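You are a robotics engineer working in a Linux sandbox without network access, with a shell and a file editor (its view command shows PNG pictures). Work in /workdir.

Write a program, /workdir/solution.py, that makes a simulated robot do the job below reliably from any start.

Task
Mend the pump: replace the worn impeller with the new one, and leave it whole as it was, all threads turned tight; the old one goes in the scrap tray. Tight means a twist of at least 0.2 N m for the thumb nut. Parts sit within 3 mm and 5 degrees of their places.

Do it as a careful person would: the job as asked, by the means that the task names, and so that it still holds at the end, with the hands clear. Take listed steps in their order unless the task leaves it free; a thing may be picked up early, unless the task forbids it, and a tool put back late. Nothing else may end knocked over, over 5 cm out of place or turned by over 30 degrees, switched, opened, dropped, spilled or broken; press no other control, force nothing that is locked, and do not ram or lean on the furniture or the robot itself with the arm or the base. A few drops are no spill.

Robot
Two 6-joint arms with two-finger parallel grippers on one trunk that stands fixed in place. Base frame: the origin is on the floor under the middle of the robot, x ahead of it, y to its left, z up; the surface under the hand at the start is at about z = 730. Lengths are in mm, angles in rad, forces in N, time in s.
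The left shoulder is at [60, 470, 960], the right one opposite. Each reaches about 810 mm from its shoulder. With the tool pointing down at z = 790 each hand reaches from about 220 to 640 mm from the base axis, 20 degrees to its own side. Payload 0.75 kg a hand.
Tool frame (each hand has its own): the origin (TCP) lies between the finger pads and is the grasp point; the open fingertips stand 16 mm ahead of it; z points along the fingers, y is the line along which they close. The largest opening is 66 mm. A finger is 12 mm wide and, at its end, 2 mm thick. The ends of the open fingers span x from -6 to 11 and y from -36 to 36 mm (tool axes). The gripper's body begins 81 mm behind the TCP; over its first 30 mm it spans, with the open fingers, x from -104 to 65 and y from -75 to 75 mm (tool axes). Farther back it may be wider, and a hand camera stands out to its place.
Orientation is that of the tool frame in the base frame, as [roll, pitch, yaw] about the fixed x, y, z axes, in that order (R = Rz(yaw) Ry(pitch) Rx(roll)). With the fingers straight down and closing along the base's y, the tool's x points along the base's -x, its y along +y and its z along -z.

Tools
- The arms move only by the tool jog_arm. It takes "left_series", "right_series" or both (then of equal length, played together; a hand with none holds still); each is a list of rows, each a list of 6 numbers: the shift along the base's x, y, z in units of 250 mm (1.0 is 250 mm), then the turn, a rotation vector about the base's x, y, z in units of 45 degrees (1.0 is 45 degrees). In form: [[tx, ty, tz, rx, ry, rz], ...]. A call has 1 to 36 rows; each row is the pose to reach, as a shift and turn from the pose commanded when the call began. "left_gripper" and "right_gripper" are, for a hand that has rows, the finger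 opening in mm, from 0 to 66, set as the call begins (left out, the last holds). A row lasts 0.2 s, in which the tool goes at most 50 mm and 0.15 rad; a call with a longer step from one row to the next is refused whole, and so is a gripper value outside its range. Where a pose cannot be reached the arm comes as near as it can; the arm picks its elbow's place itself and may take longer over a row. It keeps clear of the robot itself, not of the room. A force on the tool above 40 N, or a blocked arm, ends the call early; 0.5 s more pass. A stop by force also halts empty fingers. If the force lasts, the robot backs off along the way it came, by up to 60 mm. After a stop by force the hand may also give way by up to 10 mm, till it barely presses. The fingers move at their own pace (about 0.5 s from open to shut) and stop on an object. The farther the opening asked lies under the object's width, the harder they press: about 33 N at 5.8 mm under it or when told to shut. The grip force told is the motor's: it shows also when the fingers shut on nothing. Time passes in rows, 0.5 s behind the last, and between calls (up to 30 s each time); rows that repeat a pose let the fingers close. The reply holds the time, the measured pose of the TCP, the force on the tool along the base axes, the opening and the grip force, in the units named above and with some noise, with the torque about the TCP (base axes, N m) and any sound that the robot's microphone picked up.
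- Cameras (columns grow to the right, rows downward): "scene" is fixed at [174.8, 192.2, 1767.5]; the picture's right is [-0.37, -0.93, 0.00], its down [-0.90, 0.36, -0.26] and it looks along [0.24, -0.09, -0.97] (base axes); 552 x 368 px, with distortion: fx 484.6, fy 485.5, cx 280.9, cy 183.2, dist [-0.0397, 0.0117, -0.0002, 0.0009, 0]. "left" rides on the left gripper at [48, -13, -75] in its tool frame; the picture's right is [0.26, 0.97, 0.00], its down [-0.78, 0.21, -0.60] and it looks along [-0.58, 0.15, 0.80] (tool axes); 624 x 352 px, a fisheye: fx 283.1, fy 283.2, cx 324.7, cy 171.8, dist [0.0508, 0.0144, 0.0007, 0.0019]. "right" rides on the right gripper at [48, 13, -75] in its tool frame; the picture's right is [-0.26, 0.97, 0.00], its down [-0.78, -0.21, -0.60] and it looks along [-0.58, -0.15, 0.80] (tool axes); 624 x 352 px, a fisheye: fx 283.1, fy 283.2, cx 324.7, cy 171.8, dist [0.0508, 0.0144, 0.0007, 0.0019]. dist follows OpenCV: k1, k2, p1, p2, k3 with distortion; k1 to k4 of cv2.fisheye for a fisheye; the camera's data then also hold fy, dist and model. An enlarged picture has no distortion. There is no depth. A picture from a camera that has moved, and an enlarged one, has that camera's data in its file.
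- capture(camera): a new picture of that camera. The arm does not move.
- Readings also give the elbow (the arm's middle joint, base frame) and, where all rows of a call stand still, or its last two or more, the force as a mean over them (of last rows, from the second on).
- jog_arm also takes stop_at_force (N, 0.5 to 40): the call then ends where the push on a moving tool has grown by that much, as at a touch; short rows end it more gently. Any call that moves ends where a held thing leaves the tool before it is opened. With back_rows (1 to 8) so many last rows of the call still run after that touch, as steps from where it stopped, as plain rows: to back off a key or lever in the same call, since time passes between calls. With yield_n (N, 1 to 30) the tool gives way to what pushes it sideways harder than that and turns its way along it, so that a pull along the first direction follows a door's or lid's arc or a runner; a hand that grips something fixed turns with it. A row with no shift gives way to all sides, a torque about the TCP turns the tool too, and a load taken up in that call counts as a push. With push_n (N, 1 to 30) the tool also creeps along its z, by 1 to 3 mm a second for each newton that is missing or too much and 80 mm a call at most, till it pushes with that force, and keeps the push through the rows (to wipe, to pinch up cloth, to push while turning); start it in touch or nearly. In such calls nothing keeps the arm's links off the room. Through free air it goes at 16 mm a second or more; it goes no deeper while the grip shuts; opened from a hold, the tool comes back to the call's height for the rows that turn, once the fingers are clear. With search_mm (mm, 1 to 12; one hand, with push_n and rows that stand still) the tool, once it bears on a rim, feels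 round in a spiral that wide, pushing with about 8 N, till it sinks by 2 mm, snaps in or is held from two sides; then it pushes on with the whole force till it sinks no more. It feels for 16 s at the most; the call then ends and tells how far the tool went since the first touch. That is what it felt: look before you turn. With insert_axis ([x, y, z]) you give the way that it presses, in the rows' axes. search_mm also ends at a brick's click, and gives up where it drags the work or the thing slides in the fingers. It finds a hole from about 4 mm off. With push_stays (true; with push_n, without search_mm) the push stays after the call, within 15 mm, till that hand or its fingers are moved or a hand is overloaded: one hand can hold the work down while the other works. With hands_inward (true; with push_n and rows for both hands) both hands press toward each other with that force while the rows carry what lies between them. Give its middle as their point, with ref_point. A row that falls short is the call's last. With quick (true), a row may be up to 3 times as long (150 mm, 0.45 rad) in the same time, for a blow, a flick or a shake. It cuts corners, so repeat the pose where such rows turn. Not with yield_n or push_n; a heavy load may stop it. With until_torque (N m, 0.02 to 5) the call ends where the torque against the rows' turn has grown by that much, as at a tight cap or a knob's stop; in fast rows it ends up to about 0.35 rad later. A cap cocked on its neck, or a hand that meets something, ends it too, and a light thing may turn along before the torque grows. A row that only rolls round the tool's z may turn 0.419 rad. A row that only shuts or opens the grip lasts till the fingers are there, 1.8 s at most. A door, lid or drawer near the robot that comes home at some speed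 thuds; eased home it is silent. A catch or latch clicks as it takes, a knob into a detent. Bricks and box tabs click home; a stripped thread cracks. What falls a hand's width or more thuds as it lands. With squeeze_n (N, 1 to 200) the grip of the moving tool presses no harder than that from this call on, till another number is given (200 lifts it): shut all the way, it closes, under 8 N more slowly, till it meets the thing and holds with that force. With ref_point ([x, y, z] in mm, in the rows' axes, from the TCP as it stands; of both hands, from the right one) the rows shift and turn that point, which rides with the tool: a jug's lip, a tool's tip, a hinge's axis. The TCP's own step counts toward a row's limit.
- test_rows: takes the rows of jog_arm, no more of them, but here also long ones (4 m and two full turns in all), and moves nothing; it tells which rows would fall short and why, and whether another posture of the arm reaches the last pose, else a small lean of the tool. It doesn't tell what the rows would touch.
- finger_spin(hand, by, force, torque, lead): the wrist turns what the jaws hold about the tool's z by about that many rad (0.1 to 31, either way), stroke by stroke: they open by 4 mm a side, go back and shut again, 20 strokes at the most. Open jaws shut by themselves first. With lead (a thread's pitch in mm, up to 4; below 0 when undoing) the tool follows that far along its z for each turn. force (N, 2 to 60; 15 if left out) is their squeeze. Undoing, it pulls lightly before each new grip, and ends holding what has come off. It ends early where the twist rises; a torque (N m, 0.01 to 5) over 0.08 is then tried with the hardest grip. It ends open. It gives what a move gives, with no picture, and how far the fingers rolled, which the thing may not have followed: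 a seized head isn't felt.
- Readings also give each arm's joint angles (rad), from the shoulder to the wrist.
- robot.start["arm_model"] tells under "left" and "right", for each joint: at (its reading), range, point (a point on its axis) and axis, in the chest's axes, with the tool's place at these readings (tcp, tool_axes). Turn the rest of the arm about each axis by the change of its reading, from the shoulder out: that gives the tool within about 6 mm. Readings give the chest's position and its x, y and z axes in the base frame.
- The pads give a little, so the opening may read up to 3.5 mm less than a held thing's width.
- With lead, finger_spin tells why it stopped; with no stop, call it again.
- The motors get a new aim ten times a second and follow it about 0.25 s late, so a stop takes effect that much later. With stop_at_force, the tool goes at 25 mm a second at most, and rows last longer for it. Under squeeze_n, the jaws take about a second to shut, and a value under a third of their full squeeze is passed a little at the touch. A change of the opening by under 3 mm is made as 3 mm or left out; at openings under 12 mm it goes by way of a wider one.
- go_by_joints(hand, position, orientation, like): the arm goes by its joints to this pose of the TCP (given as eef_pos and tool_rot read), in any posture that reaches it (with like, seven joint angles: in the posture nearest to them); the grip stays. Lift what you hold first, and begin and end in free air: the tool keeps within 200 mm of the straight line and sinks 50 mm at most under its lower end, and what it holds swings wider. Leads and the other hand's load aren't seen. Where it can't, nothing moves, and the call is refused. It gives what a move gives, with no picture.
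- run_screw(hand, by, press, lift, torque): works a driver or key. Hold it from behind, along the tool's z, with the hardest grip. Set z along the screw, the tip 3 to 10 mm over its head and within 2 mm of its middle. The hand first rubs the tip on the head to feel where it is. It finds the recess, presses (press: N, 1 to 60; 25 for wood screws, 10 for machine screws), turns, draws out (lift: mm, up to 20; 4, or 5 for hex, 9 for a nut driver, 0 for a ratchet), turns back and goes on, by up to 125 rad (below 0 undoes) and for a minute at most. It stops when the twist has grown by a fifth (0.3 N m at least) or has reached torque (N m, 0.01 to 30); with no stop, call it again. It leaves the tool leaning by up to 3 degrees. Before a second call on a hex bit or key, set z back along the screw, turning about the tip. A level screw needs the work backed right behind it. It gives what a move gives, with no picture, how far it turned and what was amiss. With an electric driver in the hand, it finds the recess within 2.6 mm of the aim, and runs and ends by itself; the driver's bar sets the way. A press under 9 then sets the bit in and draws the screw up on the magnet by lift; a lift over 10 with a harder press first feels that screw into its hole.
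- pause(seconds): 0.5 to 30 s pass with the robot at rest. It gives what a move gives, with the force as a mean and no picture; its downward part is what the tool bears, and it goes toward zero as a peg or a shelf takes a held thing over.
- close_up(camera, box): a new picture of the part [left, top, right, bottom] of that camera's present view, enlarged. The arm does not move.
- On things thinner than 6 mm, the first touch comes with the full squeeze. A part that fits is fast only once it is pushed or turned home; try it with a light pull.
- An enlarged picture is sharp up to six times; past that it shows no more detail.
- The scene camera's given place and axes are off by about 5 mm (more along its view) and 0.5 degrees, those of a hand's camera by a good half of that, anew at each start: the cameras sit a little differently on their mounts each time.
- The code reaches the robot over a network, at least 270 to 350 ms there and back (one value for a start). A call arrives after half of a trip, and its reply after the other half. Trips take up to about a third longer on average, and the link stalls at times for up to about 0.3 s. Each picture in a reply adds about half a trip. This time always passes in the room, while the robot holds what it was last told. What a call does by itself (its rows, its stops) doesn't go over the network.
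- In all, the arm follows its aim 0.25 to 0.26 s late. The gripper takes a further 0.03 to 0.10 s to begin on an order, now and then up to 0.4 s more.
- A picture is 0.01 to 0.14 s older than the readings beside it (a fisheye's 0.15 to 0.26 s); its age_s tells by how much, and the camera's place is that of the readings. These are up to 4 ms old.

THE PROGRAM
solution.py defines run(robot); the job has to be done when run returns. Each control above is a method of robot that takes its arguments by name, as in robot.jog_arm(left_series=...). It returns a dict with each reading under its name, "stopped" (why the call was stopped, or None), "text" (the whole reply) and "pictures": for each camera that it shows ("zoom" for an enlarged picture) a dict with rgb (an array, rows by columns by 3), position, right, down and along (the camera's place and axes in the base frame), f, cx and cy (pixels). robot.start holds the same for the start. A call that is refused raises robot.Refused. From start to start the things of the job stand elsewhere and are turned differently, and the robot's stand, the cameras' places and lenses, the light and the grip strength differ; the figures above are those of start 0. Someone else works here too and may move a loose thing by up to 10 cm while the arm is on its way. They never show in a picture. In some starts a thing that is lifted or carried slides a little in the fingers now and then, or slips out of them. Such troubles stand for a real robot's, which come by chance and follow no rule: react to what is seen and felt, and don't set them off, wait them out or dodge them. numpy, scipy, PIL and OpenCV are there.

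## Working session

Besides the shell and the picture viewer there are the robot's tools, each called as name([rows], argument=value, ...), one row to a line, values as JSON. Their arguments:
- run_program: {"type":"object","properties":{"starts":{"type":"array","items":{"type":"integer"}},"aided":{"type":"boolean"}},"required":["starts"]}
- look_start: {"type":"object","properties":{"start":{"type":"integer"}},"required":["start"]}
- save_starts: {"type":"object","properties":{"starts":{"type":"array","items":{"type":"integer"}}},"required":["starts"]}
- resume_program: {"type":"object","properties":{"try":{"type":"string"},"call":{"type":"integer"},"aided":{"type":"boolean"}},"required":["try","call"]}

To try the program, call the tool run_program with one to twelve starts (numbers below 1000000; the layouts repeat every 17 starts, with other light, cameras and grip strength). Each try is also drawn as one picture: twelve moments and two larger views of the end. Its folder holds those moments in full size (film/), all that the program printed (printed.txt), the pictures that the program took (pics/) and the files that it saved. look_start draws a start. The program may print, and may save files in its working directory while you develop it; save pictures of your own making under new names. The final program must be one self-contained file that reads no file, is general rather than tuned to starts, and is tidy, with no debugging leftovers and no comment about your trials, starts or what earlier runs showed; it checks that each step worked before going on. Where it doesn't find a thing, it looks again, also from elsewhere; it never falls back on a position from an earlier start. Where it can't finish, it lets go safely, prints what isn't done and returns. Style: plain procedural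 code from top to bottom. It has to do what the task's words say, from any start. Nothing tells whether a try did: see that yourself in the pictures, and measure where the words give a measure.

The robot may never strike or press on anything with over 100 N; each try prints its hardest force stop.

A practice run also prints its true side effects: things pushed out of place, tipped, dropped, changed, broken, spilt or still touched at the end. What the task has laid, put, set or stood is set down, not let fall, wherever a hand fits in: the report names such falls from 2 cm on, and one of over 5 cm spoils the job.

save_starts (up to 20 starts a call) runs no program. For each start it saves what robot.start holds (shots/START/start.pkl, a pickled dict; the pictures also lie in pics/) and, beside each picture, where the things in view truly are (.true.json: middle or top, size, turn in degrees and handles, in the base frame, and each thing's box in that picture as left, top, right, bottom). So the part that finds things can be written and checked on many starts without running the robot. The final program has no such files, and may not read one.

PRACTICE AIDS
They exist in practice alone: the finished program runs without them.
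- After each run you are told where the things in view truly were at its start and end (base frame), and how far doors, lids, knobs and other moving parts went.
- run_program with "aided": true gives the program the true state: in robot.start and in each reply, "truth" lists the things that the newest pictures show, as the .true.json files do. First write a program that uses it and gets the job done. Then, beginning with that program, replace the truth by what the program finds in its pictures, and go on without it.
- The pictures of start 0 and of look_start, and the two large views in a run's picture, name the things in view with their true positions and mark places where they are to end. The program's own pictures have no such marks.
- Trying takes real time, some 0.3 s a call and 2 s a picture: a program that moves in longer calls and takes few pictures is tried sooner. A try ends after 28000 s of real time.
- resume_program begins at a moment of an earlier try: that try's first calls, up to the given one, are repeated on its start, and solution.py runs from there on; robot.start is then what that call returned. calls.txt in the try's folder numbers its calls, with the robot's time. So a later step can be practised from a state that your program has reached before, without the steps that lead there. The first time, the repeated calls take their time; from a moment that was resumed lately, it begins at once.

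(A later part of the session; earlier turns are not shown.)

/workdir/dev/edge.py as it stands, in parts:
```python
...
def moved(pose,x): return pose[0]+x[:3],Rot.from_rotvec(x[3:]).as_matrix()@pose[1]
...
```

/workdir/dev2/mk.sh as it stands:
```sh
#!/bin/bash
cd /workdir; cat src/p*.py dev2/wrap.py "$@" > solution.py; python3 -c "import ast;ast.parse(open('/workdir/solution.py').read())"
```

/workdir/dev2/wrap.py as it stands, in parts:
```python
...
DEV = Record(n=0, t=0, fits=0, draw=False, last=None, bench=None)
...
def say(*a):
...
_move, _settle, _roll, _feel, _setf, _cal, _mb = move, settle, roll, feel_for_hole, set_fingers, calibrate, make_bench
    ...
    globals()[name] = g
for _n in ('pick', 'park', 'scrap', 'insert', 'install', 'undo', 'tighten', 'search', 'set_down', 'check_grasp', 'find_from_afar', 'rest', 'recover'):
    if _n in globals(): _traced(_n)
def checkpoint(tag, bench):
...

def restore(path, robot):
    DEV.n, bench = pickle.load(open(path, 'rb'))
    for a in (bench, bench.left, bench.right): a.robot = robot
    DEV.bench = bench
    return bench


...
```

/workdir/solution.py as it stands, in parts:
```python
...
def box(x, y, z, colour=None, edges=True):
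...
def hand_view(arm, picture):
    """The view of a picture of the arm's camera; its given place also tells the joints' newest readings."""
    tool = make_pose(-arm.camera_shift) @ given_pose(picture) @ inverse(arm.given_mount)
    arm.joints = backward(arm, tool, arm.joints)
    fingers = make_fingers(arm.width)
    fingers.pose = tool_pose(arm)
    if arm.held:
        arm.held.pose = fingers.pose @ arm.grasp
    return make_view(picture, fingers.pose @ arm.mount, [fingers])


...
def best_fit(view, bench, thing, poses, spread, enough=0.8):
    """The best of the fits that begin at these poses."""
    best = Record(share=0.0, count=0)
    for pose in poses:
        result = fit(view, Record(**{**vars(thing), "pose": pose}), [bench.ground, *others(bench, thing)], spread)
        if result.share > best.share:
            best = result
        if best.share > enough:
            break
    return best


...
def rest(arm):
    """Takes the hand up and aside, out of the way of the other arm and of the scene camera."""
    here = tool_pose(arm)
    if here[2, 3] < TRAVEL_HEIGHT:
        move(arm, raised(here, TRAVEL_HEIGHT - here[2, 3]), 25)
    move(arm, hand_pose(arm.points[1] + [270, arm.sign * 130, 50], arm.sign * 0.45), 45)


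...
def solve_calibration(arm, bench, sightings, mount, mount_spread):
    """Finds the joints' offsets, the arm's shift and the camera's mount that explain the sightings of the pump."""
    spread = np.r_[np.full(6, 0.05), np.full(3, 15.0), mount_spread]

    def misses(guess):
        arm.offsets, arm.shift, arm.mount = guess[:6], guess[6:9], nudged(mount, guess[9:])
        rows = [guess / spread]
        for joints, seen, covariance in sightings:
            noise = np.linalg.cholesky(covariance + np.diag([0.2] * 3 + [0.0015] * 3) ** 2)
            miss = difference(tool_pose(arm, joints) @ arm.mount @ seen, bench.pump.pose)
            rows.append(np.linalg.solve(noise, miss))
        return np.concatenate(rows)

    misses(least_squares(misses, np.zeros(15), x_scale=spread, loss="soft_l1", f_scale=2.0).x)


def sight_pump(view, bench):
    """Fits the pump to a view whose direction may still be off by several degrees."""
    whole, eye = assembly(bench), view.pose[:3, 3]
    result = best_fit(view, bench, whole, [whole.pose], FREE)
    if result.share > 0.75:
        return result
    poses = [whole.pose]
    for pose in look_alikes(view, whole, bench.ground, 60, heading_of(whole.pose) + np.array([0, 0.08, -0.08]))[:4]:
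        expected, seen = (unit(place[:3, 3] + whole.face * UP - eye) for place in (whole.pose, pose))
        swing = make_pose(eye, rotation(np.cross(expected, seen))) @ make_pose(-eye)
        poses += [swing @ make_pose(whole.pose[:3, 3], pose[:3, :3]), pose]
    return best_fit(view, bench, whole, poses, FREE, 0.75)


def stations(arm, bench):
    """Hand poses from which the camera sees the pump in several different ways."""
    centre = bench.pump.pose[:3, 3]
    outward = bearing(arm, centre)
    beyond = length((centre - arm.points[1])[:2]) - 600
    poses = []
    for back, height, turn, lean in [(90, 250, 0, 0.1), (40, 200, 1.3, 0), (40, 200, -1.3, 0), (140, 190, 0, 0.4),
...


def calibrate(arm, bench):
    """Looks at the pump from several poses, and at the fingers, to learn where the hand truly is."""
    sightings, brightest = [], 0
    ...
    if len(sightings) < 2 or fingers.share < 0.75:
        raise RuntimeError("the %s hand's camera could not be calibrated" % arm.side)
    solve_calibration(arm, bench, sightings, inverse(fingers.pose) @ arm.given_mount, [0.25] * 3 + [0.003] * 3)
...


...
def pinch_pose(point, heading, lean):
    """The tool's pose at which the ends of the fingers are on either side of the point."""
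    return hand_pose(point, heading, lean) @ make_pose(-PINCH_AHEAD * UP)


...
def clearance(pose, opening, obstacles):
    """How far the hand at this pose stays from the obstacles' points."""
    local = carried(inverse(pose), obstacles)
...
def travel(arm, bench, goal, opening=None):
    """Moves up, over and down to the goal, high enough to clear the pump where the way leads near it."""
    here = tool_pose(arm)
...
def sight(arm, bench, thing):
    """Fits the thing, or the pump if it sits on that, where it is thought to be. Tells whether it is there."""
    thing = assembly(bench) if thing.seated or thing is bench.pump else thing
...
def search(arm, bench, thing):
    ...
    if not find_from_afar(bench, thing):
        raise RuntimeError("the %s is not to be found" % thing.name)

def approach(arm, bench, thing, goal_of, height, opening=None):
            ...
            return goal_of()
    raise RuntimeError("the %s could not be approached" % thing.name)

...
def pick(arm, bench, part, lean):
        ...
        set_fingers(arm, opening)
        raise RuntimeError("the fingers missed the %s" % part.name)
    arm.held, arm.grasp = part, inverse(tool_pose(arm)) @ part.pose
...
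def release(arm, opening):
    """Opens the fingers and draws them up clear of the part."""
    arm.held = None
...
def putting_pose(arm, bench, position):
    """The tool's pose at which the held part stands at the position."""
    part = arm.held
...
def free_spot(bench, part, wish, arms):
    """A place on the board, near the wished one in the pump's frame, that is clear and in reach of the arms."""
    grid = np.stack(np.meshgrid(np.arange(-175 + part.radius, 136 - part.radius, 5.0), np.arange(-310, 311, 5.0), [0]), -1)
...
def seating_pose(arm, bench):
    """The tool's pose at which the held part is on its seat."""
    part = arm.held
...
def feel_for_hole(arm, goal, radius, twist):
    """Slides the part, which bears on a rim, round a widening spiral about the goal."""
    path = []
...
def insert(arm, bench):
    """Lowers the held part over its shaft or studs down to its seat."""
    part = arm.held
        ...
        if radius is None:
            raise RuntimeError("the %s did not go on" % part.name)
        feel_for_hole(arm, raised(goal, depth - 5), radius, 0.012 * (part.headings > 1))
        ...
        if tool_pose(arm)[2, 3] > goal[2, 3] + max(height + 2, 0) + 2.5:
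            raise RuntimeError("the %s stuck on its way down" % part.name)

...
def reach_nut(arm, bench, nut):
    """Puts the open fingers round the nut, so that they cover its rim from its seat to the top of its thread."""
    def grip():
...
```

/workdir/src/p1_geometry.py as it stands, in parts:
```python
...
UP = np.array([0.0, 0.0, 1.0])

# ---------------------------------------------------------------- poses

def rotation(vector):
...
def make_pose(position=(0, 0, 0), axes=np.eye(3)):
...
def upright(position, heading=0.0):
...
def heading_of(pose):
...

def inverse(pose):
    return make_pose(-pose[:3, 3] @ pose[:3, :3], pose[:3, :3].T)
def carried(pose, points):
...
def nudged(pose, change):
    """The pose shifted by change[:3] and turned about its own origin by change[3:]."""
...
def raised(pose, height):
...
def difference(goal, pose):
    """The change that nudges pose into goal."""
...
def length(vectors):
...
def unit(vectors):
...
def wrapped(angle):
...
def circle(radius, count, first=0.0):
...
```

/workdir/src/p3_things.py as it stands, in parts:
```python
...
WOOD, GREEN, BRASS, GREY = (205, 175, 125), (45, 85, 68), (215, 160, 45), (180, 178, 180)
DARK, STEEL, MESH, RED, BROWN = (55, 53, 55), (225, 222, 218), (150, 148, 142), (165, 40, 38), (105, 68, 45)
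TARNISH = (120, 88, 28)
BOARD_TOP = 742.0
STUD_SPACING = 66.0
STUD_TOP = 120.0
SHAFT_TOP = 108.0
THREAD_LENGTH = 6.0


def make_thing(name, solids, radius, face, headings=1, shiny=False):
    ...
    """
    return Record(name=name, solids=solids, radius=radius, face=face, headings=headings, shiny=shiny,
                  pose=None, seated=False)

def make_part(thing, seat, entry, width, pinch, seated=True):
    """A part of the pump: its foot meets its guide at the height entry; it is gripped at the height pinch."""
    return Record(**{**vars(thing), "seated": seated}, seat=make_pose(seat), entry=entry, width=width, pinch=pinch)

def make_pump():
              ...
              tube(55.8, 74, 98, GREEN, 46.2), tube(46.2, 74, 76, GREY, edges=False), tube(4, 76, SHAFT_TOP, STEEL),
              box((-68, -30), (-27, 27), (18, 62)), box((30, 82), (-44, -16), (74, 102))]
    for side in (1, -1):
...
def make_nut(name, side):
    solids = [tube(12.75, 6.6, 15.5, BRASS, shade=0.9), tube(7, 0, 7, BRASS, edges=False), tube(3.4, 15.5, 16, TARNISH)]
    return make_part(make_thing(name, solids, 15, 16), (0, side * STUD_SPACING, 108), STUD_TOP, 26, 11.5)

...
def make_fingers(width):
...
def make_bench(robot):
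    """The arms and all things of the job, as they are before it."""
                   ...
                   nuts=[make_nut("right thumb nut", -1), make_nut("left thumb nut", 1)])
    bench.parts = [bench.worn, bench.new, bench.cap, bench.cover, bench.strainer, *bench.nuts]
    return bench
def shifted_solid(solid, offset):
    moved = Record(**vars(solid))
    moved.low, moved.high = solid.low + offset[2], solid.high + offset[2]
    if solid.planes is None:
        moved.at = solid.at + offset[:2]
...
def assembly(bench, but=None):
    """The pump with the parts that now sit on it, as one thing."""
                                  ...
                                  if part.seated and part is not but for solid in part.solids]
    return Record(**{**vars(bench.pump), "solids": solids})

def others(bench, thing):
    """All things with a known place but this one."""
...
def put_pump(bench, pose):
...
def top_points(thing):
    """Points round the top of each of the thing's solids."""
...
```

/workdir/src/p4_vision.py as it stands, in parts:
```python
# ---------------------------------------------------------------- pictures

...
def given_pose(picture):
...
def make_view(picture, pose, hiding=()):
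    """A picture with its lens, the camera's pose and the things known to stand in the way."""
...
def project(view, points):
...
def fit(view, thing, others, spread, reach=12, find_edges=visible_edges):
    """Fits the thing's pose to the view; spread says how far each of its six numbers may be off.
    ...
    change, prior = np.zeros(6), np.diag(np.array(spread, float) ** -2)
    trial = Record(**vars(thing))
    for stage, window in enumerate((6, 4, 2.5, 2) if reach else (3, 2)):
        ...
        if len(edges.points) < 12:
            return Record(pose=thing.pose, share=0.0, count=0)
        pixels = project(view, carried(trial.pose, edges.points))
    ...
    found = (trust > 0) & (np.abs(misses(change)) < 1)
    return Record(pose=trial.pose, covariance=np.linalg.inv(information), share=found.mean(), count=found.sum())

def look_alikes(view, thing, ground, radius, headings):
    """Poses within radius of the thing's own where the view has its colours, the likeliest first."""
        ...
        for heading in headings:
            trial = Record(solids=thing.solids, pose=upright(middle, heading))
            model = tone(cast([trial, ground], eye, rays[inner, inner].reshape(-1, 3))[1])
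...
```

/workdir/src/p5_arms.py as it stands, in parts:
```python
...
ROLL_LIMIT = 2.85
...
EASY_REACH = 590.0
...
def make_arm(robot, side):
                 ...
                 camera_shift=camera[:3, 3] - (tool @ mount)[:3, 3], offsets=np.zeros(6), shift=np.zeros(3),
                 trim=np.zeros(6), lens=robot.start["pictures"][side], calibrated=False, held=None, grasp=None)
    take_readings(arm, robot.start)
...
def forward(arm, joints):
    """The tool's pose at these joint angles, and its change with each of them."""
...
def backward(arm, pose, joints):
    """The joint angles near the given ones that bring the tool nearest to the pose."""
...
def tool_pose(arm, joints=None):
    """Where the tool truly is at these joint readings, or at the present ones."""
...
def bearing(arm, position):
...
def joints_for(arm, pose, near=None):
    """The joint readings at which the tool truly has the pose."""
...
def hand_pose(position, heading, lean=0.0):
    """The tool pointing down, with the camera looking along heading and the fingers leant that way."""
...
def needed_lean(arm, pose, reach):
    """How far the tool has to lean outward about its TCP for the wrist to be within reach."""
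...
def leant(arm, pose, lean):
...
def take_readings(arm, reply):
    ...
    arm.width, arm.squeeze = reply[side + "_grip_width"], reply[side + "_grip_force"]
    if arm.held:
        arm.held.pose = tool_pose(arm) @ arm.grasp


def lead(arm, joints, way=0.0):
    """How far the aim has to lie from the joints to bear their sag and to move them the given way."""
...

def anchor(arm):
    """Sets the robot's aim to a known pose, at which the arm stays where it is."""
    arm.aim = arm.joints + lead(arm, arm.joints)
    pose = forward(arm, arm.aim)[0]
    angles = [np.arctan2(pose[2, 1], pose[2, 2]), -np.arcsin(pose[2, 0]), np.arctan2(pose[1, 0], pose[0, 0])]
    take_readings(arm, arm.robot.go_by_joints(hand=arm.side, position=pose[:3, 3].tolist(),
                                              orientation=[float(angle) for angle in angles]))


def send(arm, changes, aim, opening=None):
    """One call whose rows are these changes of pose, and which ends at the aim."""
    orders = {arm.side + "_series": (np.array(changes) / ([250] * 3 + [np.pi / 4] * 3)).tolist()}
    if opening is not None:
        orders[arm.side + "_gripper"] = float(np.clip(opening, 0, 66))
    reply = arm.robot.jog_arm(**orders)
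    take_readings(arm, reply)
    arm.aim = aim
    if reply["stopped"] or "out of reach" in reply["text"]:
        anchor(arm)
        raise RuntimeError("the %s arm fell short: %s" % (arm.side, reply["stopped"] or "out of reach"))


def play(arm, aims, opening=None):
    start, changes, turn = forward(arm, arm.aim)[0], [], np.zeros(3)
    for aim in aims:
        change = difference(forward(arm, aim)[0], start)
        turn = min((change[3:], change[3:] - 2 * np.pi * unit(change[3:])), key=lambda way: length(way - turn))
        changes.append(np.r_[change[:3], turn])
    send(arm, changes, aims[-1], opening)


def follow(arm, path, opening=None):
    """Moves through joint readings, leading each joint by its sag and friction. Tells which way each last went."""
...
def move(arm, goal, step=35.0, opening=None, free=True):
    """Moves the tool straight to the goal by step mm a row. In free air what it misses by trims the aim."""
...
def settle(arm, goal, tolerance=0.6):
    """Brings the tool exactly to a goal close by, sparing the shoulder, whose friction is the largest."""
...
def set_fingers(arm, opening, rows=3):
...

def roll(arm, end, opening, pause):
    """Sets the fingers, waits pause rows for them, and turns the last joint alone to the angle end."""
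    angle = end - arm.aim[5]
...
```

```bash
cd /workdir; rm -rf src_old2; cp -r src src_old2; python3 - <<'E'
p='/workdir/src/p3_things.py'; s=open(p).read()
s=s.replace('''DARK, STEEL, MESH, RED, BROWN = (55, 53, 55), (225, 222, 218), (150, 148, 142), (165, 40, 38), (105, 68, 45)
TARNISH = (120, 88, 28)
''','''DARK, STEEL, MESH, RED = (55, 53, 55), (225, 222, 218), (150, 148, 142), (165, 40, 38)
BROWN, SHADED_BRASS = (105, 68, 45), (120, 88, 28)
''').replace('TARNISH','SHADED_BRASS')
s=s.replace('THREAD_LENGTH = 6.0\n','NUT_TIGHT, NUT_FREE = 108.0, 114.0\n')
s=s.replace('''    return Record(name=name, solids=solids, radius=radius, face=face, headings=headings, shiny=shiny,
                  pose=None, seated=False)''','''    return Record(name=name, solids=solids, radius=radius, face=face, headings=headings, shiny=shiny,
                  pose=None, seat=None, seated=False)''')
s=s.replace('''    return Record(**{**vars(thing), "seated": seated}, seat=make_pose(seat), entry=entry, width=width, pinch=pinch)''','''    return altered(thing, seat=make_pose(seat), seated=seated, entry=entry, width=width, pinch=pinch)''')
s=s.replace('(0, side * STUD_SPACING, 108), STUD_TOP','(0, side * STUD_SPACING, NUT_TIGHT), STUD_TOP')
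s=s.replace('''box((30, 82), (-44, -16), (74, 102))]''','''box((30, 82), (-44, -16), (74, 102)),
              box((55, 65), (-245, -235), (0, 16))]''')
s=s.replace('''    return Record(**{**vars(bench.pump), "solids": solids})''','''    return altered(bench.pump, solids=solids)''')
s=s.replace('''    bench.parts = [bench.worn,''','''    bench.arm, bench.missing = bench.left, None
    bench.parts = [bench.worn,''')
s=s.replace('''    moved = Record(**vars(solid))
    moved.low, moved.high = solid.low + offset[2], solid.high + offset[2]
''','''    moved = altered(solid, low=solid.low + offset[2], high=solid.high + offset[2])
''')
open(p,'w').write(s)

p='/workdir/src/p1_geometry.py'; s=open(p).read()
s=s.replace('''# ---------------------------------------------------------------- poses
''','''def altered(record, **changes):
    return Record(**{**vars(record), **changes})


# ---------------------------------------------------------------- poses
''')
s=s.replace('''def inverse(pose):''','''def tilt_of(pose):
    return np.arccos(min(pose[2, 2], 1.0))


def inverse(pose):''')
open(p,'w').write(s)

p='/workdir/src/p4_vision.py'; s=open(p).read()
s=s.replace("trial = Record(**vars(thing))","trial = altered(thing)")
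s=s.replace("trial = Record(solids=thing.solids, pose=upright(middle, heading))","trial = altered(thing, pose=upright(middle, heading))")
s=s.replace("return Record(pose=thing.pose, share=0.0, count=0)","return Record(pose=thing.pose, share=0.0, count=0, expected=0)")
s=s.replace("    return Record(pose=trial.pose, covariance=np.linalg.inv(information), share=found.mean(), count=found.sum())","    return Record(pose=trial.pose, covariance=np.linalg.inv(information), share=found.mean(), count=found.sum(),\n                  expected=len(found))")
open(p,'w').write(s)

p='/workdir/src/p5_arms.py'; s=open(p).read()
s=s.replace("calibrated=False, held=None, grasp=None)","calibrated=False, held=None, grasp=None,\n                 heard=\"\")")
s=s.replace('''    if arm.held:
        arm.held.pose = tool_pose(arm) @ arm.grasp

''','''    arm.heard += reply.get("heard") or ""
    if arm.held:
        arm.held.pose = tool_pose(arm) @ arm.grasp


def holds(arm, part):
    return abs(arm.width + 1.0 - part.width) < 3 and arm.squeeze > 10

''')
a=s.index('def anchor'); b=s.index('def play')
s=s[:a]+'''def anchor(arm):
    """Sets the robot's aim to a known pose, at which the arm stays where it is."""
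    arm.aim = arm.joints + lead(arm, arm.joints)
    pose = forward(arm, arm.aim)[0]
    angles = [np.arctan2(pose[2, 1], pose[2, 2]), -np.arcsin(pose[2, 0]), np.arctan2(pose[1, 0], pose[0, 0])]
    try:
        take_readings(arm, arm.robot.go_by_joints(hand=arm.side, position=pose[:3, 3].tolist(),
                                                  orientation=[float(angle) for angle in angles]))
    except arm.robot.Refused:
        arm.aim = arm.joints


def send(arm, changes, aim, opening=None, **options):
    """One call whose rows are these changes of pose, and which ends at the aim. Tells if a torque stopped it."""
    options[arm.side + "_series"] = (np.array(changes) / ([250] * 3 + [np.pi / 4] * 3)).tolist()
    if opening is not None:
        options[arm.side + "_gripper"] = float(np.clip(opening, 0, 66))
    reply = arm.robot.jog_arm(**options)
    take_readings(arm, reply)
    arm.aim = aim
    stop = reply["stopped"] or ("out of reach" if "out of reach" in reply["text"] else "")
    if stop:
        anchor(arm)
    if arm.held and not holds(arm, arm.held):
        raise RuntimeError("the %s slipped out of the fingers" % arm.held.name)
    if stop and "torque grew" not in stop:
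        raise RuntimeError("the %s arm fell short: %s" % (arm.side, stop))
    return bool(stop)


'''+s[b:]
a=s.index('def roll')
s=s[:a]+'''def roll(arm, end, opening=None, step=0.41, **options):
    """Sets the fingers, waits for them, and turns the last joint alone to the angle end, by step a row."""
    angle = end - arm.aim[5]
    axis = forward(arm, arm.aim)[1][3:, 5]
    shares = np.r_[np.zeros(0 if opening is None else 3), np.linspace(0, 1, int(abs(angle) / step) + 2)[1:]]
    return send(arm, np.outer(shares, np.r_[0, 0, 0, angle * axis]), np.r_[arm.aim[:5], end], opening, **options)


'''
open(p,'w').write(s)
E
cat > src/p6_looking.py <<'E'
# ---------------------------------------------------------------- looking and calibrating

FREE = (40, 40, 40, 0.2, 0.2, 0.2)
STANDING = (20, 20, 0.7, 0.002, 0.002, 0.1)
FROM_AFAR = (20, 20, 5, 0.005, 0.005, 0.2)
TIPPED = (20, 20, 8, 0.3, 0.3, 0.2)
IN_HAND = (1.5, 1.5, 1.5, 0.01, 0.01, 0.03)
SLID = (5, 5, 5, 0.12, 0.12, 0.1)
TRAVEL_HEIGHT = BOARD_TOP + 182


def hand_view(arm, picture):
    """The view of a picture of the arm's camera; its given place also tells the joints' newest readings."""
    tool = make_pose(-arm.camera_shift) @ given_pose(picture) @ inverse(arm.given_mount)
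    arm.joints = backward(arm, tool, arm.joints)
    fingers = make_fingers(arm.width)
    fingers.pose = tool_pose(arm)
    if arm.held:
        arm.held.pose = fingers.pose @ arm.grasp
    return make_view(picture, fingers.pose @ arm.mount, [fingers])


def look(arm):
    return hand_view(arm, arm.robot.capture(camera=arm.side)["pictures"][arm.side])


def enlarge(robot, camera, view, thing):
    """An enlarged picture of the thing and of what is round it."""
    middle = carried(thing.pose, thing.face * UP)
    limits = np.array(view.image.shape[1::-1])
    half = view.focal[0] * (1.3 * thing.radius + 28) / length(middle - view.pose[:3, 3])
    size = int(np.clip(2 * half, 70, limits.min()))
    corner = np.clip(project(view, middle) - size / 2, 0, limits - size).astype(int).tolist()
    return robot.close_up(camera=camera, box=corner + [edge + size for edge in corner])["pictures"]["zoom"]


def look_closely(arm, thing):
    if thing.radius > 30:
        return look(arm)
    lens = make_view(arm.lens, tool_pose(arm) @ arm.mount)
    return hand_view(arm, enlarge(arm.robot, arm.side, lens, thing))


def scene_view(picture):
    return make_view(picture, given_pose(picture))


def best_fit(view, bench, thing, poses, spread, enough=0.7):
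    """The best of the fits that begin at these poses."""
    best = Record(pose=thing.pose, share=0.0, count=0, expected=0)
    for pose in poses:
        result = fit(view, altered(thing, pose=pose), [bench.ground, *others(bench, thing)], spread)
        if result.share > best.share:
            best = result
        if best.share > enough:
            break
    return best


def is_found(thing, result):
    return result.share > (0.75 if thing.shiny else 0.5) and result.count > 25


def identify(view, bench, thing, spread):
    """Fits a thing that stands about at its pose or, if it is a part, one that lies tipped there."""
    turns = (0, 0.13, -0.13, np.pi / 2) if thing.headings > 1 and spread is FROM_AFAR else (0,)
    poses = [thing.pose @ upright([0, 0, 0], turn) for turn in turns]
    result = best_fit(view, bench, thing, poses, TIPPED if tilt_of(thing.pose) > 0.01 else spread)
    if thing.seat is not None and result.share < (0.85 if thing.shiny else 0.62):
        poses = [nudged(thing.pose, [0, 0, 0, *tilt, 0]) for tilt in [(0, 0), *circle(0.25, 4)]]
        tipped = best_fit(view, bench, thing, poses, TIPPED)
        if tipped.share > result.share + 0.12:
            return tipped
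    return result


def note_pose(bench, thing, pose):
    """Notes where the thing is. If it is nearly upright it stands, at the nearer of its two like headings."""
    if tilt_of(pose) < 0.06:
        last = 0.0 if thing.pose is None else heading_of(thing.pose)
        pose = upright(pose[:3, 3], last + wrapped(2 * (heading_of(pose) - last)) / 2)
    if thing.name == "pump":
        put_pump(bench, pose)
    else:
        thing.pose = pose


def sight(arm, bench, thing):
    """Fits the thing, or the pump if it sits on that, where it is thought to be. Tells whether it is there."""
    thing = assembly(bench) if thing.seated or thing is bench.pump else thing
    result = identify(look_closely(arm, thing), bench, thing, STANDING)
    if arm.held and thing.name == "pump" and result.count < 100:
        return result.expected < 60 or result.share > 0.3
    if is_found(thing, result):
        note_pose(bench, thing, result.pose)
    return is_found(thing, result)


def spot(bench, thing, view, closer_view, centre, radius):
    """Looks in the view for the thing's like within radius of centre, and makes sure in a closer view."""
    known = [other for other in others(bench, thing) if other is not bench.tray and centre[2] < BOARD_TOP + 20]
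    headings = np.arange(thing.headings) * np.pi / thing.headings
    trial = altered(thing, pose=upright(centre))
    for pose in look_alikes(altered(view, hiding=view.hiding + known), trial, bench.ground, radius, headings)[:3]:
        trial.pose = pose
        result = identify(closer_view(trial), bench, trial, FROM_AFAR)
        if is_found(thing, result):
            note_pose(bench, thing, raised(result.pose, centre[2] - result.pose[2, 3]) if not known[:0] and centre[2] < BOARD_TOP + 20
                      else result.pose)
            return True
    return False


def spot_from_afar(bench, thing):
    view = scene_view(bench.robot.capture(camera="scene")["pictures"]["scene"])
    return spot(bench, thing, view, lambda trial: scene_view(enlarge(bench.robot, "scene", view, trial)),
                np.array([430, 50, BOARD_TOP]), 420)


def spot_from_hand(arm, bench, thing, place, turn):
    """Looks for the thing round the place, from above and from the side given by turn."""
    heading = bearing(arm, np.r_[place, 0]) + turn
    lift(arm)
    move(arm, hand_pose([*(place - circle(60, 1, heading)[0]), TRAVEL_HEIGHT + 40], heading),
         opening=None if arm.held else 66)
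    levels = [BOARD_TOP]
    if thing.seat is not None and bench.pump.pose is not None and length(place - bench.pump.pose[:2, 3]) < 200:
        levels.append(BOARD_TOP + thing.seat[2, 3])
    view = look(arm)
    return any(spot(bench, thing, view, lambda trial: look_closely(arm, trial), np.r_[place, level], 150)
               for level in levels)


def search(bench, thing):
    """Looks for a thing round its last place, then with the scene camera, then with each hand all over the table."""
    thing = assembly(bench) if thing.seated or thing is bench.pump else thing
    if thing.pose is not None:
        if any(spot_from_hand(bench.arm, bench, thing, thing.pose[:2, 3], turn) for turn in (0, 1.0, -1.0)):
            return
    rest(bench.arm)
    if spot_from_afar(bench, thing) or spot_from_afar(bench, thing):
        return
    for arm in (bench.left, bench.right):
        found = any(spot_from_hand(arm, bench, thing, np.array([x, arm.sign * y]), 0)
                    for x, y in [(380, 470), (520, 420), (520, 230), (360, 230), (380, 60)])
        rest(arm)
        if found:
            return
    raise RuntimeError("the %s is not to be found" % thing.name)


def lift(arm):
    """Takes the hand straight up to where it clears everything."""
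    here = tool_pose(arm)
    if here[2, 3] < TRAVEL_HEIGHT - 8:
        move(arm, raised(here, TRAVEL_HEIGHT - here[2, 3]), 25)


def rest(arm):
    """Takes the hand up and aside, out of the way of the other arm and of the scene camera."""
    pose = hand_pose(arm.points[1] + [270, arm.sign * 130, 50], arm.sign * 0.45)
    if length(difference(pose, tool_pose(arm))) > 30:
        lift(arm)
        move(arm, pose, 45)


def solve_calibration(arm, bench, sightings, mount, mount_spread):
    """Finds the joints' offsets, the arm's shift and the camera's mount that explain the sightings of the pump."""
    spread = np.r_[np.full(6, 0.05), np.full(3, 15.0), mount_spread]

    def misses(guess):
        arm.offsets, arm.shift, arm.mount = guess[:6], guess[6:9], nudged(mount, guess[9:])
        rows = [guess / spread]
        for joints, seen, covariance in sightings:
            noise = np.linalg.cholesky(covariance + np.diag([0.2] * 3 + [0.0015] * 3) ** 2)
            miss = difference(tool_pose(arm, joints) @ arm.mount @ seen, bench.pump.pose)
            rows.append(np.linalg.solve(noise, miss))
        return np.concatenate(rows)

    misses(least_squares(misses, np.zeros(15), x_scale=spread, loss="soft_l1", f_scale=2.0).x)


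def sight_pump(view, bench):
    """Fits the pump to a view whose direction may still be off by several degrees."""
    whole, eye = assembly(bench), view.pose[:3, 3]
    result = best_fit(view, bench, whole, [whole.pose], FREE)
    if result.share > 0.7:
        return result
    poses = [whole.pose]
    for pose in look_alikes(view, whole, bench.ground, 60, heading_of(whole.pose) + np.array([0, 0.08, -0.08]))[:4]:
        expected, seen = (unit(place[:3, 3] + whole.face * UP - eye) for place in (whole.pose, pose))
        swing = make_pose(eye, rotation(np.cross(expected, seen))) @ make_pose(-eye)
        poses += [swing @ make_pose(whole.pose[:3, 3], pose[:3, :3]), pose]
    return best_fit(view, bench, whole, poses, FREE)


def stations(arm, bench):
    """Hand poses from which the camera sees the pump in several different ways."""
    centre = bench.pump.pose[:3, 3]
    outward = bearing(arm, centre)
    beyond = length((centre - arm.points[1])[:2]) - 600
    poses = []
    for back, height, turn, lean in [(90, 250, 0, 0.1), (40, 200, 1.3, 0), (40, 200, -1.3, 0), (140, 190, 0, 0.4),
                                     (50, 190, 0.5, 0), (60, 220, -0.5, 0), (100, 230, 0.8, 0.2)]:
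        if beyond > 0:
            back, turn, lean = back + beyond, 0.4 * turn, lean + 0.1 + beyond / 500
        pose = hand_pose(centre + [*circle(-back, 1, outward)[0], height], outward + turn)
        poses.append(leant(arm, pose, lean))
    return poses


def calibrate(arm, bench):
    """Looks at the pump from several poses, and at the fingers, to learn where the hand truly is."""
    sightings, brightest = [], 0
    for pose in stations(arm, bench):
        move(arm, pose, opening=66)
        view = look(arm)
        brightest = np.maximum(brightest, view.image)
        result = sight_pump(view, bench)
        if result.share > 0.55 and result.count > 100:
            sightings.append((arm.joints, inverse(view.pose) @ result.pose, result.covariance))
            solve_calibration(arm, bench, sightings, arm.given_mount, [2.5] * 3 + [0.005] * 3)
        if len(sightings) == 4:
            break
    view.image, view.pose = brightest, arm.given_mount
    fingers = max((fit(view, Record(pose=make_pose(depth * UP)), [], [4] * 3 + [0.005] * 3, 20, finger_edges)
                   for depth in (0, -3, 3, -6, 6)), key=lambda result: result.share)
    if len(sightings) < 2 or fingers.share < 0.75:
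        bench.missing = bench.pump
        raise RuntimeError("the %s hand's camera could not be calibrated" % arm.side)
    solve_calibration(arm, bench, sightings, inverse(fingers.pose) @ arm.given_mount, [0.25] * 3 + [0.003] * 3)
    arm.calibrated = True


def take_over(bench, arm):
    """Gets the other arm out of the way, and this one ready."""
    rest(bench.right if arm is bench.left else bench.left)
    bench.arm = arm
    if not arm.calibrated:
        calibrate(arm, bench)


E
python3 - <<'E'
p='/workdir/src/p6_looking.py'; s=open(p).read()
s=s.replace('''    known = [other for other in others(bench, thing) if other is not bench.tray and centre[2] < BOARD_TOP + 20]
''','''    on_board = centre[2] == BOARD_TOP
    known = [other for other in others(bench, thing) if on_board and other is not bench.tray]
''')
s=s.replace('''            note_pose(bench, thing, raised(result.pose, centre[2] - result.pose[2, 3]) if not known[:0] and centre[2] < BOARD_TOP + 20
                      else result.pose)
''','''            note_pose(bench, thing, raised(result.pose, on_board * (BOARD_TOP - result.pose[2, 3])))
''')
open(p,'w').write(s)
E
cat > src/p7_handling.py <<'E'
# ---------------------------------------------------------------- taking and putting

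PINCH_AHEAD = 11.0
HOVER = 42.0
HAND_BODY = [box((-104, 65), (-75, 75), (-300, -81)), box((25, 78), (-38, 38), (-300, -62))]
HANDOVER = (-130, -100)


def pinch_pose(point, heading, lean):
    """The tool's pose at which the ends of the fingers are on either side of the point."""
    return hand_pose(point, heading, lean) @ make_pose(-PINCH_AHEAD * UP)


def lean_for(arm, pose):
    """The lean with which the hand works easily on a part at the pose."""
    return needed_lean(arm, hand_pose(pose[:3, 3] + 38 * UP, 0), EASY_REACH)


def better_arm(bench, thing):
    return min((bench.left, bench.right), key=lambda arm: lean_for(arm, thing.pose))


def clearance(pose, opening, obstacles):
    """How far the hand at this pose stays from the obstacles' points."""
    local = carried(inverse(pose), obstacles)
    return min((local @ solid.planes[:, :3].T + solid.planes[:, 3]).max(1).min()
               for solid in HAND_BODY + make_fingers(opening).solids)


def grip_pose(arm, bench, part, pose, lean):
    """How to hold the part when it has this pose: square to it, within reach and with room for the hand."""
    point = carried(pose, part.pinch * UP)
    outward = bearing(arm, point)
    if part.seated:
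        return pinch_pose(point, outward, lean)
    obstacles = np.vstack([top_points(other) for other in others(bench, part)])
    wish = 0.0
    if part.headings > 1:
        wish = bearing(arm, bench.pump.pose[:3, 3]) + heading_of(pose) - heading_of(bench.pump.pose) - outward
        wish = wrapped(2 * wish) / 2

    def merit(turn):
        grip = pinch_pose(point, outward + turn, lean)
        return (min(clearance(grip, part.width + 14, obstacles), 15) - 3 * abs(turn - wish)
                - 200 * needed_lean(arm, grip, EASY_REACH + 3) - 100 * abs(grip[:3, 1] @ pose[:3, 2]))

    return pinch_pose(point, outward + max([wish, *np.arange(-2.2, 2.21, 0.2)], key=merit), lean)


def travel(arm, bench, goal, opening=None):
    """Moves up, over and down to the goal, high enough to clear the pump where the way leads near it."""
    here = tool_pose(arm)
    line = np.linspace(here[:2, 3], goal[:2, 3], 20)
    if length(line[-1] - line[0]) > 12:
        height = max(here[2, 3], goal[2, 3], BOARD_TOP + 72)
        if length(line - bench.pump.pose[:2, 3]).min() < 215:
            height = max(height, TRAVEL_HEIGHT)
        if height > here[2, 3] + 8:
            move(arm, raised(here, height - here[2, 3]), 25)
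        if height > goal[2, 3] + 8:
            move(arm, raised(goal, height - goal[2, 3]), opening=opening)
    move(arm, goal, opening=opening)


def confirm(arm, bench, thing):
    if not sight(arm, bench, thing):
        bench.missing = thing
        raise RuntimeError("the %s is not where it was" % thing.name)


def approach(arm, bench, thing, goal_of, height):
    """Brings the hand to height over a goal that goes with the thing, and gives that goal as seen from there."""
    for _ in range(4):
        goal = goal_of()
        travel(arm, bench, raised(goal, height), None if arm.held else 66)
        confirm(arm, bench, thing)
        goal, before = goal_of(), goal
        if length((goal - before)[:3, 3]) < 8:
            return goal
    raise RuntimeError("the %s could not be approached" % thing.name)


def check_grasp(arm, bench):
    """Measures how the held part lies between the fingers, where it may have slid."""
    part = arm.held
    view = look_closely(arm, part)
    result = best_fit(view, bench, part, [part.pose], IN_HAND)
    slid = best_fit(view, bench, part, [part.pose, raised(part.pose, -4), raised(part.pose, -8)], SLID, result.share - 0.03)
    turned = tilt_of(inverse(result.pose) @ slid.pose) > 0.04
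    if slid.share > result.share + (-0.03 if turned else 0.1):
        result = slid
    if is_found(part, result):
        arm.grasp, part.pose = inverse(tool_pose(arm)) @ result.pose, result.pose


def release(arm, opening):
    """Opens the fingers and draws them up clear of the part."""
    arm.held = None
    set_fingers(arm, opening)
    here = tool_pose(arm)
    move(arm, raised(here, 12), 6, free=False)
    move(arm, raised(here, HOVER), 20, 66)


def pick(arm, bench, part, lean):
    """Grips the part, with the hand leant at least by lean, and lifts it clear of what it is on."""
    def grip():
        return grip_pose(arm, bench, part, part.pose, max(lean, lean_for(arm, part.pose)))

    goal = approach(arm, bench, part, grip, HOVER)
    opening = min(part.width + 13, 66)
    move(arm, raised(goal, 16), 20, opening)
    move(arm, goal, 6)
    settle(arm, goal)
    set_fingers(arm, 0)
    if not holds(arm, part):
        release(arm, opening)
        raise RuntimeError("the fingers missed the %s" % part.name)
    rise = BOARD_TOP + part.entry + 5 - part.pose[2, 3] if part.pose[2, 3] > BOARD_TOP + 50 else 0
    here, was_seated = tool_pose(arm), part.seated
    arm.held, arm.grasp, part.seated = part, inverse(here) @ part.pose, False
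    arm.grasp[1, 3] = 0
    move(arm, raised(here, max(rise, 11) + 10 * (part is bench.cap)), 5, free=False)
    if tool_pose(arm)[2, 3] < here[2, 3] + 3:
        move(arm, here, 5, free=False)
        part.seated = was_seated
        release(arm, opening)
        raise RuntimeError("the %s did not come off" % part.name)


def set_down(arm, bench, position):
    """Lowers the held part till it rests at the position, lets it go and sees that it is there."""
    part = arm.held
    check_grasp(arm, bench)
    goal = putting_pose(arm, bench, position)
    move(arm, raised(goal, 10), 20)
    for depth in (2, 4, 6, 9, 12):
        move(arm, raised(goal, -depth), 4, free=False)
        if tool_pose(arm)[2, 3] > goal[2, 3] - depth + 1.5:
            break
    part.pose = upright([*part.pose[:2, 3], position[2]], heading_of(part.pose))
    release(arm, min(part.width + 13, 66))
    confirm(arm, bench, part)


def putting_pose(arm, bench, position):
    """The tool's pose at which the held part stands at the position."""
    part = arm.held
    if part.headings > 1:
        return squared_pose(arm, upright(position, heading_of(bench.pump.pose)))
    hand = grip_pose(arm, bench, part, upright(position), np.arcsin(-arm.grasp[0, 2]))
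    return upright(position, heading_of(hand @ arm.grasp)) @ inverse(arm.grasp)


def squared_pose(arm, pose):
    """The tool's pose at which the held part has this pose or its like, half a turn round, if that suits the wrist."""
    outward = circle(1, 1, bearing(arm, pose[:3, 3]))[0]
    return min((pose @ upright([0, 0, 0], turn) @ inverse(arm.grasp) for turn in (0, np.pi)),
               key=lambda tool: tool[:2, 0] @ outward)


def free_spot(bench, part, wish, arms):
    """A place on the board, near the wished one in the pump's frame, that is clear and in reach of the arms."""
    grid = np.stack(np.meshgrid(np.arange(-175 + part.radius, 136 - part.radius, 5.0), np.arange(-310, 311, 5.0), [0]), -1)
    spots = carried(bench.pump.pose, grid.reshape(-1, 3))
    spots[:, 2] = BOARD_TOP
    foot = top_points(altered(part, pose=upright([0, 0, 0], heading_of(bench.pump.pose))))
    obstacles = cKDTree(np.vstack([top_points(other) for other in others(bench, part)])[:, :2])
    room = obstacles.query(spots[:, None, :2] + foot[ConvexHull(foot[:, :2]).vertices, :2])[0].min(1)
    cost = (length(spots - carried(bench.pump.pose, [*wish, 0])) + 20 * np.clip(30 - room, 0, None)
            + 20 * np.clip(145 - length(spots - bench.pump.pose[:3, 3]), 0, None))
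    for other in others(bench, part):
        cost += 1000 * (length(spots - other.pose[:3, 3]) < other.radius)
    for arm in arms:
        cost += 10 * np.clip(length((spots - arm.points[1] - arm.shift)[:, :2]) - EASY_REACH + 15, 0, None)
    return spots[cost.argmin()]


def park(arm, bench, part, wish, arms):
    """Takes the part and stands it on a free place of the board that these arms reach."""
    take_over(bench, arm)
    position = free_spot(bench, part, wish, arms)
    if not arm.held:
        pick(arm, bench, part, lean_for(arm, upright(position)))
    travel(arm, bench, raised(putting_pose(arm, bench, position), 30))
    set_down(arm, bench, position)


def make_handy(arm, bench, part):
    """Sees that the part stands upright where this arm, with an empty hand, takes it easily."""
    holder = bench.arm if bench.arm.held else None
    if holder or lean_for(arm, part.pose) > 0.05 or tilt_of(part.pose) > 0.06:
        helper = holder or (bench.left if part.seated else better_arm(bench, part))
        wish = HANDOVER if helper is not arm else carried(inverse(bench.pump.pose), part.pose[:3, 3])[:2]
        park(helper, bench, part, wish, [helper, arm])
    take_over(bench, arm)


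# ---------------------------------------------------------------- fitting parts

def seating_pose(arm, bench):
    """The tool's pose at which the held part is on its seat."""
    part = arm.held
    seat = bench.pump.pose @ part.seat
    if part.headings > 1:
        return squared_pose(arm, seat)
    hand = hand_pose(seat[:3, 3], bearing(arm, seat[:3, 3]), np.arcsin(-arm.grasp[0, 2]))
    return upright(seat[:3, 3], heading_of(hand @ arm.grasp)) @ inverse(arm.grasp)


def feel_for_hole(arm, goal, radius, twist):
    """Slides the part, which bears on a rim, round a widening spiral about the goal."""
    path = []
    for share in np.linspace(0.15, 1, 27):
        angle = 5 * np.pi * share
        change = [*circle(radius * share, 1, angle)[0], 0, 0, 0, twist * np.sin(1.7 * angle)]
        path.append(joints_for(arm, nudged(goal, change), arm.joints))
    follow(arm, path)


def insert(arm, bench):
    """Lowers the held part over its shaft or studs down to its seat."""
    part = arm.held
    depth = part.entry - part.seat[2, 3]
    approach(arm, bench, bench.pump, lambda: seating_pose(arm, bench), depth + 14)
    check_grasp(arm, bench)
    goal = seating_pose(arm, bench)
    move(arm, raised(goal, depth + 2), 3)
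    settle(arm, raised(goal, depth + 2), 0.35)
    move(arm, raised(goal, depth - 5), 1.5, free=False)
    for radius in (1.5, 2.5, 3.5, None):
        if tool_pose(arm)[2, 3] < goal[2, 3] + depth - 2.5:
            break
        if radius is None:
            raise RuntimeError("the %s did not go on" % part.name)
        feel_for_hole(arm, raised(goal, depth - 5), radius, radius * 0.006 * (part.headings > 1))
    goal = nudged(goal, difference(tool_pose(arm), goal) * [1, 1, 0, 0, 0, 1])
    for height in (*np.arange(depth - 14, 2, -10), -2.5):
        move(arm, raised(goal, height), 2.5, free=False)
        if tool_pose(arm)[2, 3] > goal[2, 3] + max(height + 2, 0) + 3:
            raise RuntimeError("the %s stuck on its way down" % part.name)
    return goal


def press_home(arm, goal):
    """Pushes the held part harder and harder till it is heard to snap in."""
    for depth in range(4, 19, 2):
        if "snap" not in arm.heard:
            move(arm, raised(goal, -depth), 2, free=False)
    move(arm, goal, 3, free=False)
    if "snap" not in arm.heard:
        raise RuntimeError("the %s did not snap in" % arm.held.name)


def is_on_seat(arm, bench, part):
    """Looks whether the part is where it belongs on the pump."""
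    confirm(arm, bench, part)
    result = best_fit(look_closely(arm, part), bench, part, [part.pose], (0.7, 0.7, 4, 0.02, 0.02, 0.02))
    return is_found(part, result) and length((result.pose - part.pose)[:3, 3]) < 2.5


# ---------------------------------------------------------------- thumb nuts

NUT_OPEN, NUT_LIGHT = 32, 22
SNUG_TWIST, TIGHT_TWIST = 0.08, 0.33


def reach_nut(arm, bench, nut):
    """Puts the open fingers round the nut, so that they cover its rim from its seat to the top of its thread."""
    def grip():
        point = carried(bench.pump.pose, [*nut.seat[:2, 3], NUT_TIGHT + 10.5])
        return pinch_pose(point, bearing(arm, point), lean_for(arm, make_pose(point - 16 * UP)))

    goal = approach(arm, bench, nut, grip, HOVER)
    move(arm, raised(goal, 22), 20, NUT_OPEN)
    move(arm, goal, 6)
    settle(arm, goal)
    return goal


def leave_nut(arm, bench, nut, goal, height):
    """Takes the fingers off the nut, whose foot is now at this height."""
    nut.seat[2, 3] = height
    put_pump(bench, bench.pump.pose)
    roll(arm, joints_for(arm, goal)[5], NUT_OPEN)
    move(arm, raised(goal, 22), 8, free=False)
    move(arm, raised(goal, HOVER), 20, 66)


def undo(arm, bench, nut):
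    """Turns the nut back, stroke by stroke, for more turns than its thread has."""
    goal = reach_nut(arm, bench, nut)
    for stroke in range(8):
        roll(arm, -ROLL_LIMIT, NUT_OPEN)
        roll(arm, ROLL_LIMIT, NUT_LIGHT if stroke else 0)
    leave_nut(arm, bench, nut, goal, NUT_FREE)


def pull_tight(arm):
    """Turns the snug nut on in small steps with the hardest grip. Tells whether the twist was reached."""
    roll(arm, 0.5, NUT_OPEN)
    set_fingers(arm, 0)
    twists = [0.0]
    for _ in range(16):
        roll(arm, arm.aim[5] - (0.06 if twists[-1] < TIGHT_TWIST else 0.01))
        twists.append(-arm.torque @ tool_pose(arm)[:3, 2])
        if min(twists[-2:]) > TIGHT_TWIST:
            return True
    return False


def tighten(arm, bench, nut):
    """Runs the nut down its thread, stroke by stroke, and pulls it tight."""
    goal = reach_nut(arm, bench, nut)
    for _ in range(11):
        roll(arm, ROLL_LIMIT, NUT_OPEN)
        set_fingers(arm, NUT_LIGHT)
        if roll(arm, -ROLL_LIMIT, step=0.18, until_torque=SNUG_TWIST) and pull_tight(arm):
            leave_nut(arm, bench, nut, goal, NUT_TIGHT)
            return
    leave_nut(arm, bench, nut, goal, NUT_FREE)
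    nut.seated = False
    raise RuntimeError("the %s did not take its thread" % nut.name)


E
cat > src/p8_job.py <<'E'
# ---------------------------------------------------------------- the steps of the job

def survey(bench):
    """Finds the things of the job and calibrates the left arm, which does the fine work."""
    for arm in (bench.right, bench.left):
        anchor(arm)
        rest(arm)
    for thing in (bench.pump, bench.tray, bench.new):
        if thing.pose is None:
            search(bench, thing)
    take_over(bench, bench.left)


def take_off(bench, part, wish):
    """Takes a part off the pump and stands it on the board."""
    if bench.left.held or part.pose[2, 3] > BOARD_TOP + 20:
        park(bench.left, bench, part, wish, [bench.left])


def take_off_nut(bench, nut, wish):
    if nut.seated:
        undo(bench.left, bench, nut)
    take_off(bench, nut, wish)


def is_scrapped(bench):
    place = carried(inverse(bench.tray.pose), bench.worn.pose[:3, 3])
    return not bench.arm.held and length(place[:2]) < 25 and place[2] < 9 and tilt_of(bench.worn.pose) < 0.06


def scrap(bench):
    """Lays the worn impeller in the middle of the tray."""
    if is_scrapped(bench):
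        return
    arm = better_arm(bench, bench.tray)
    if not arm.held:
        make_handy(arm, bench, bench.worn)
        pick(arm, bench, bench.worn, lean_for(arm, bench.tray.pose))
    approach(arm, bench, bench.tray, lambda: putting_pose(arm, bench, carried(bench.tray.pose, 4 * UP)), 60)
    set_down(arm, bench, carried(bench.tray.pose, 4 * UP))
    if not is_scrapped(bench):
        raise RuntimeError("the worn impeller is not well in the tray")


def install(bench, part):
    """Takes a part from the board and puts it on its seat."""
    arm = bench.left

    def over_seat():
        seat = bench.pump.pose @ part.seat
        return pinch_pose(carried(seat, part.pinch * UP), bearing(arm, seat[:3, 3]), lean_for(arm, seat))

    if not part.seated:
        make_handy(arm, bench, part)
        if part.radius > 30:
            approach(arm, bench, bench.pump, over_seat, 65)
        pick(arm, bench, part, lean_for(arm, bench.pump.pose @ part.seat))
        arm.heard = ""
        goal = insert(arm, bench)
        if part is bench.cap:
            press_home(arm, goal)
        part.seated = True
        release(arm, min(part.width + 9, 66))
        put_pump(bench, bench.pump.pose)
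    else:
        travel(arm, bench, raised(over_seat(), HOVER), 66)
    if not is_on_seat(arm, bench, part):
        part.seated = False
        raise RuntimeError("the %s is not on its seat" % part.name)


def fasten(bench, nut):
    """Puts a thumb nut on its stud and turns it tight."""
    if not nut.seated:
        install(bench, nut)
    tighten(bench.left, bench, nut)
    if not is_on_seat(bench.left, bench, nut):
        raise RuntimeError("the %s is tight but not down" % nut.name)


def recover(bench):
    """Frees the hand after a mishap, and looks for what has fallen or was moved."""
    arm = bench.arm
    if arm.held and not holds(arm, arm.held):
        bench.missing, arm.held = arm.held, None
        bench.missing.pose = upright([*bench.missing.pose[:2, 3], BOARD_TOP], heading_of(bench.missing.pose))
    if not arm.held:
        set_fingers(arm, max(arm.width + 8, NUT_OPEN))
    if tool_pose(arm)[2, 3] < TRAVEL_HEIGHT - 20:
        move(arm, raised(tool_pose(arm), 20), 5, free=False)
    lift(arm)
    if bench.missing:
        search(bench, bench.missing)
        bench.missing = None


def attempt(bench, step, *arguments):
    """Does a step, and after a mishap does it again. Tells whether it got done."""
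    for mishaps in range(6):
        try:
            if mishaps:
                recover(bench)
            step(bench, *arguments)
            return True
        except (RuntimeError, bench.robot.Refused) as trouble:
            print("Trouble: %s." % trouble)
    return False


def withdraw(bench):
    """Puts down what is still held and takes both hands away."""
    arm = bench.arm
    if arm.held:
        park(arm, bench, arm.held, HANDOVER, [arm])
    rest(arm)


def run(robot):
    bench = make_bench(robot)
    right_nut, left_nut = bench.nuts
    steps = [("find the pump, the tray and the new impeller", survey),
             ("take off the right thumb nut", take_off_nut, right_nut, (-70, 180)),
             ("take off the left thumb nut", take_off_nut, left_nut, (0, 180)),
             ("take off the strainer", take_off, bench.strainer, (-80, 305)),
             ("take off the cover", take_off, bench.cover, (50, 305)),
             ("pull off the hub cap", take_off, bench.cap, (70, 180)),
             ("lay the worn impeller in the scrap tray", scrap),
             ("fit the new impeller", install, bench.new),
             ("press on the hub cap", install, bench.cap),
             ("fit the cover", install, bench.cover),
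             ("fit the strainer", install, bench.strainer),
             ("tighten the right thumb nut", fasten, right_nut),
             ("tighten the left thumb nut", fasten, left_nut)]
    while steps and attempt(bench, *steps[0][1:]):
        steps.pop(0)
    bench.missing = None
    if not attempt(bench, withdraw):
        print("The hands could not be taken clear.")
    print("Not done: %s." % "; ".join(step[0] for step in steps) if steps else "The pump is mended.")
E
python3 - <<'E'
p='/workdir/dev2/wrap.py'; s=open(p).read()
s=s.replace('''def roll(arm, end, opening, pause):
    r = _roll(arm, end, opening, pause); say('    roll %.3f at %.3f' % (end, arm.joints[5]), opening,''','''def roll(arm, end, opening=None, **k):
    r = _roll(arm, end, opening, **k); say('    roll %.3f at %.3f' % (end, arm.joints[5]), opening,''')
s=s.replace("('pick', 'park', 'scrap', 'insert', 'install', 'undo', 'tighten', 'search', 'set_down', 'check_grasp', 'find_from_afar', 'rest', 'recover')","('pick', 'park', 'scrap', 'insert', 'install', 'undo', 'tighten', 'search', 'set_down', 'check_grasp', 'spot_from_afar', 'spot_from_hand', 'recover', 'is_on_seat', 'press_home', 'pull_tight', 'fasten', 'take_off', 'take_off_nut', 'survey', 'withdraw')")
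s=s.replace('''def restore(path, robot):''','''_attempt = attempt
def attempt(bench, step, *a):
    DEV.step = getattr(DEV, 'step', -1) + 1
    checkpoint('%02d' % DEV.step, bench)
    return _attempt(bench, step, *a)


def restore(path, robot):''')
open(p,'w').write(s)
E
printf '\nrun = dev_main(run)\n' > dev2/full.py; dev2/mk.sh dev2/full.py; python3 -m pyflakes solution.py 2>&1 | head; wc -l src/*.py | tail -1
```

```text
python3.13: No module named pyflakes
 1431 total
```

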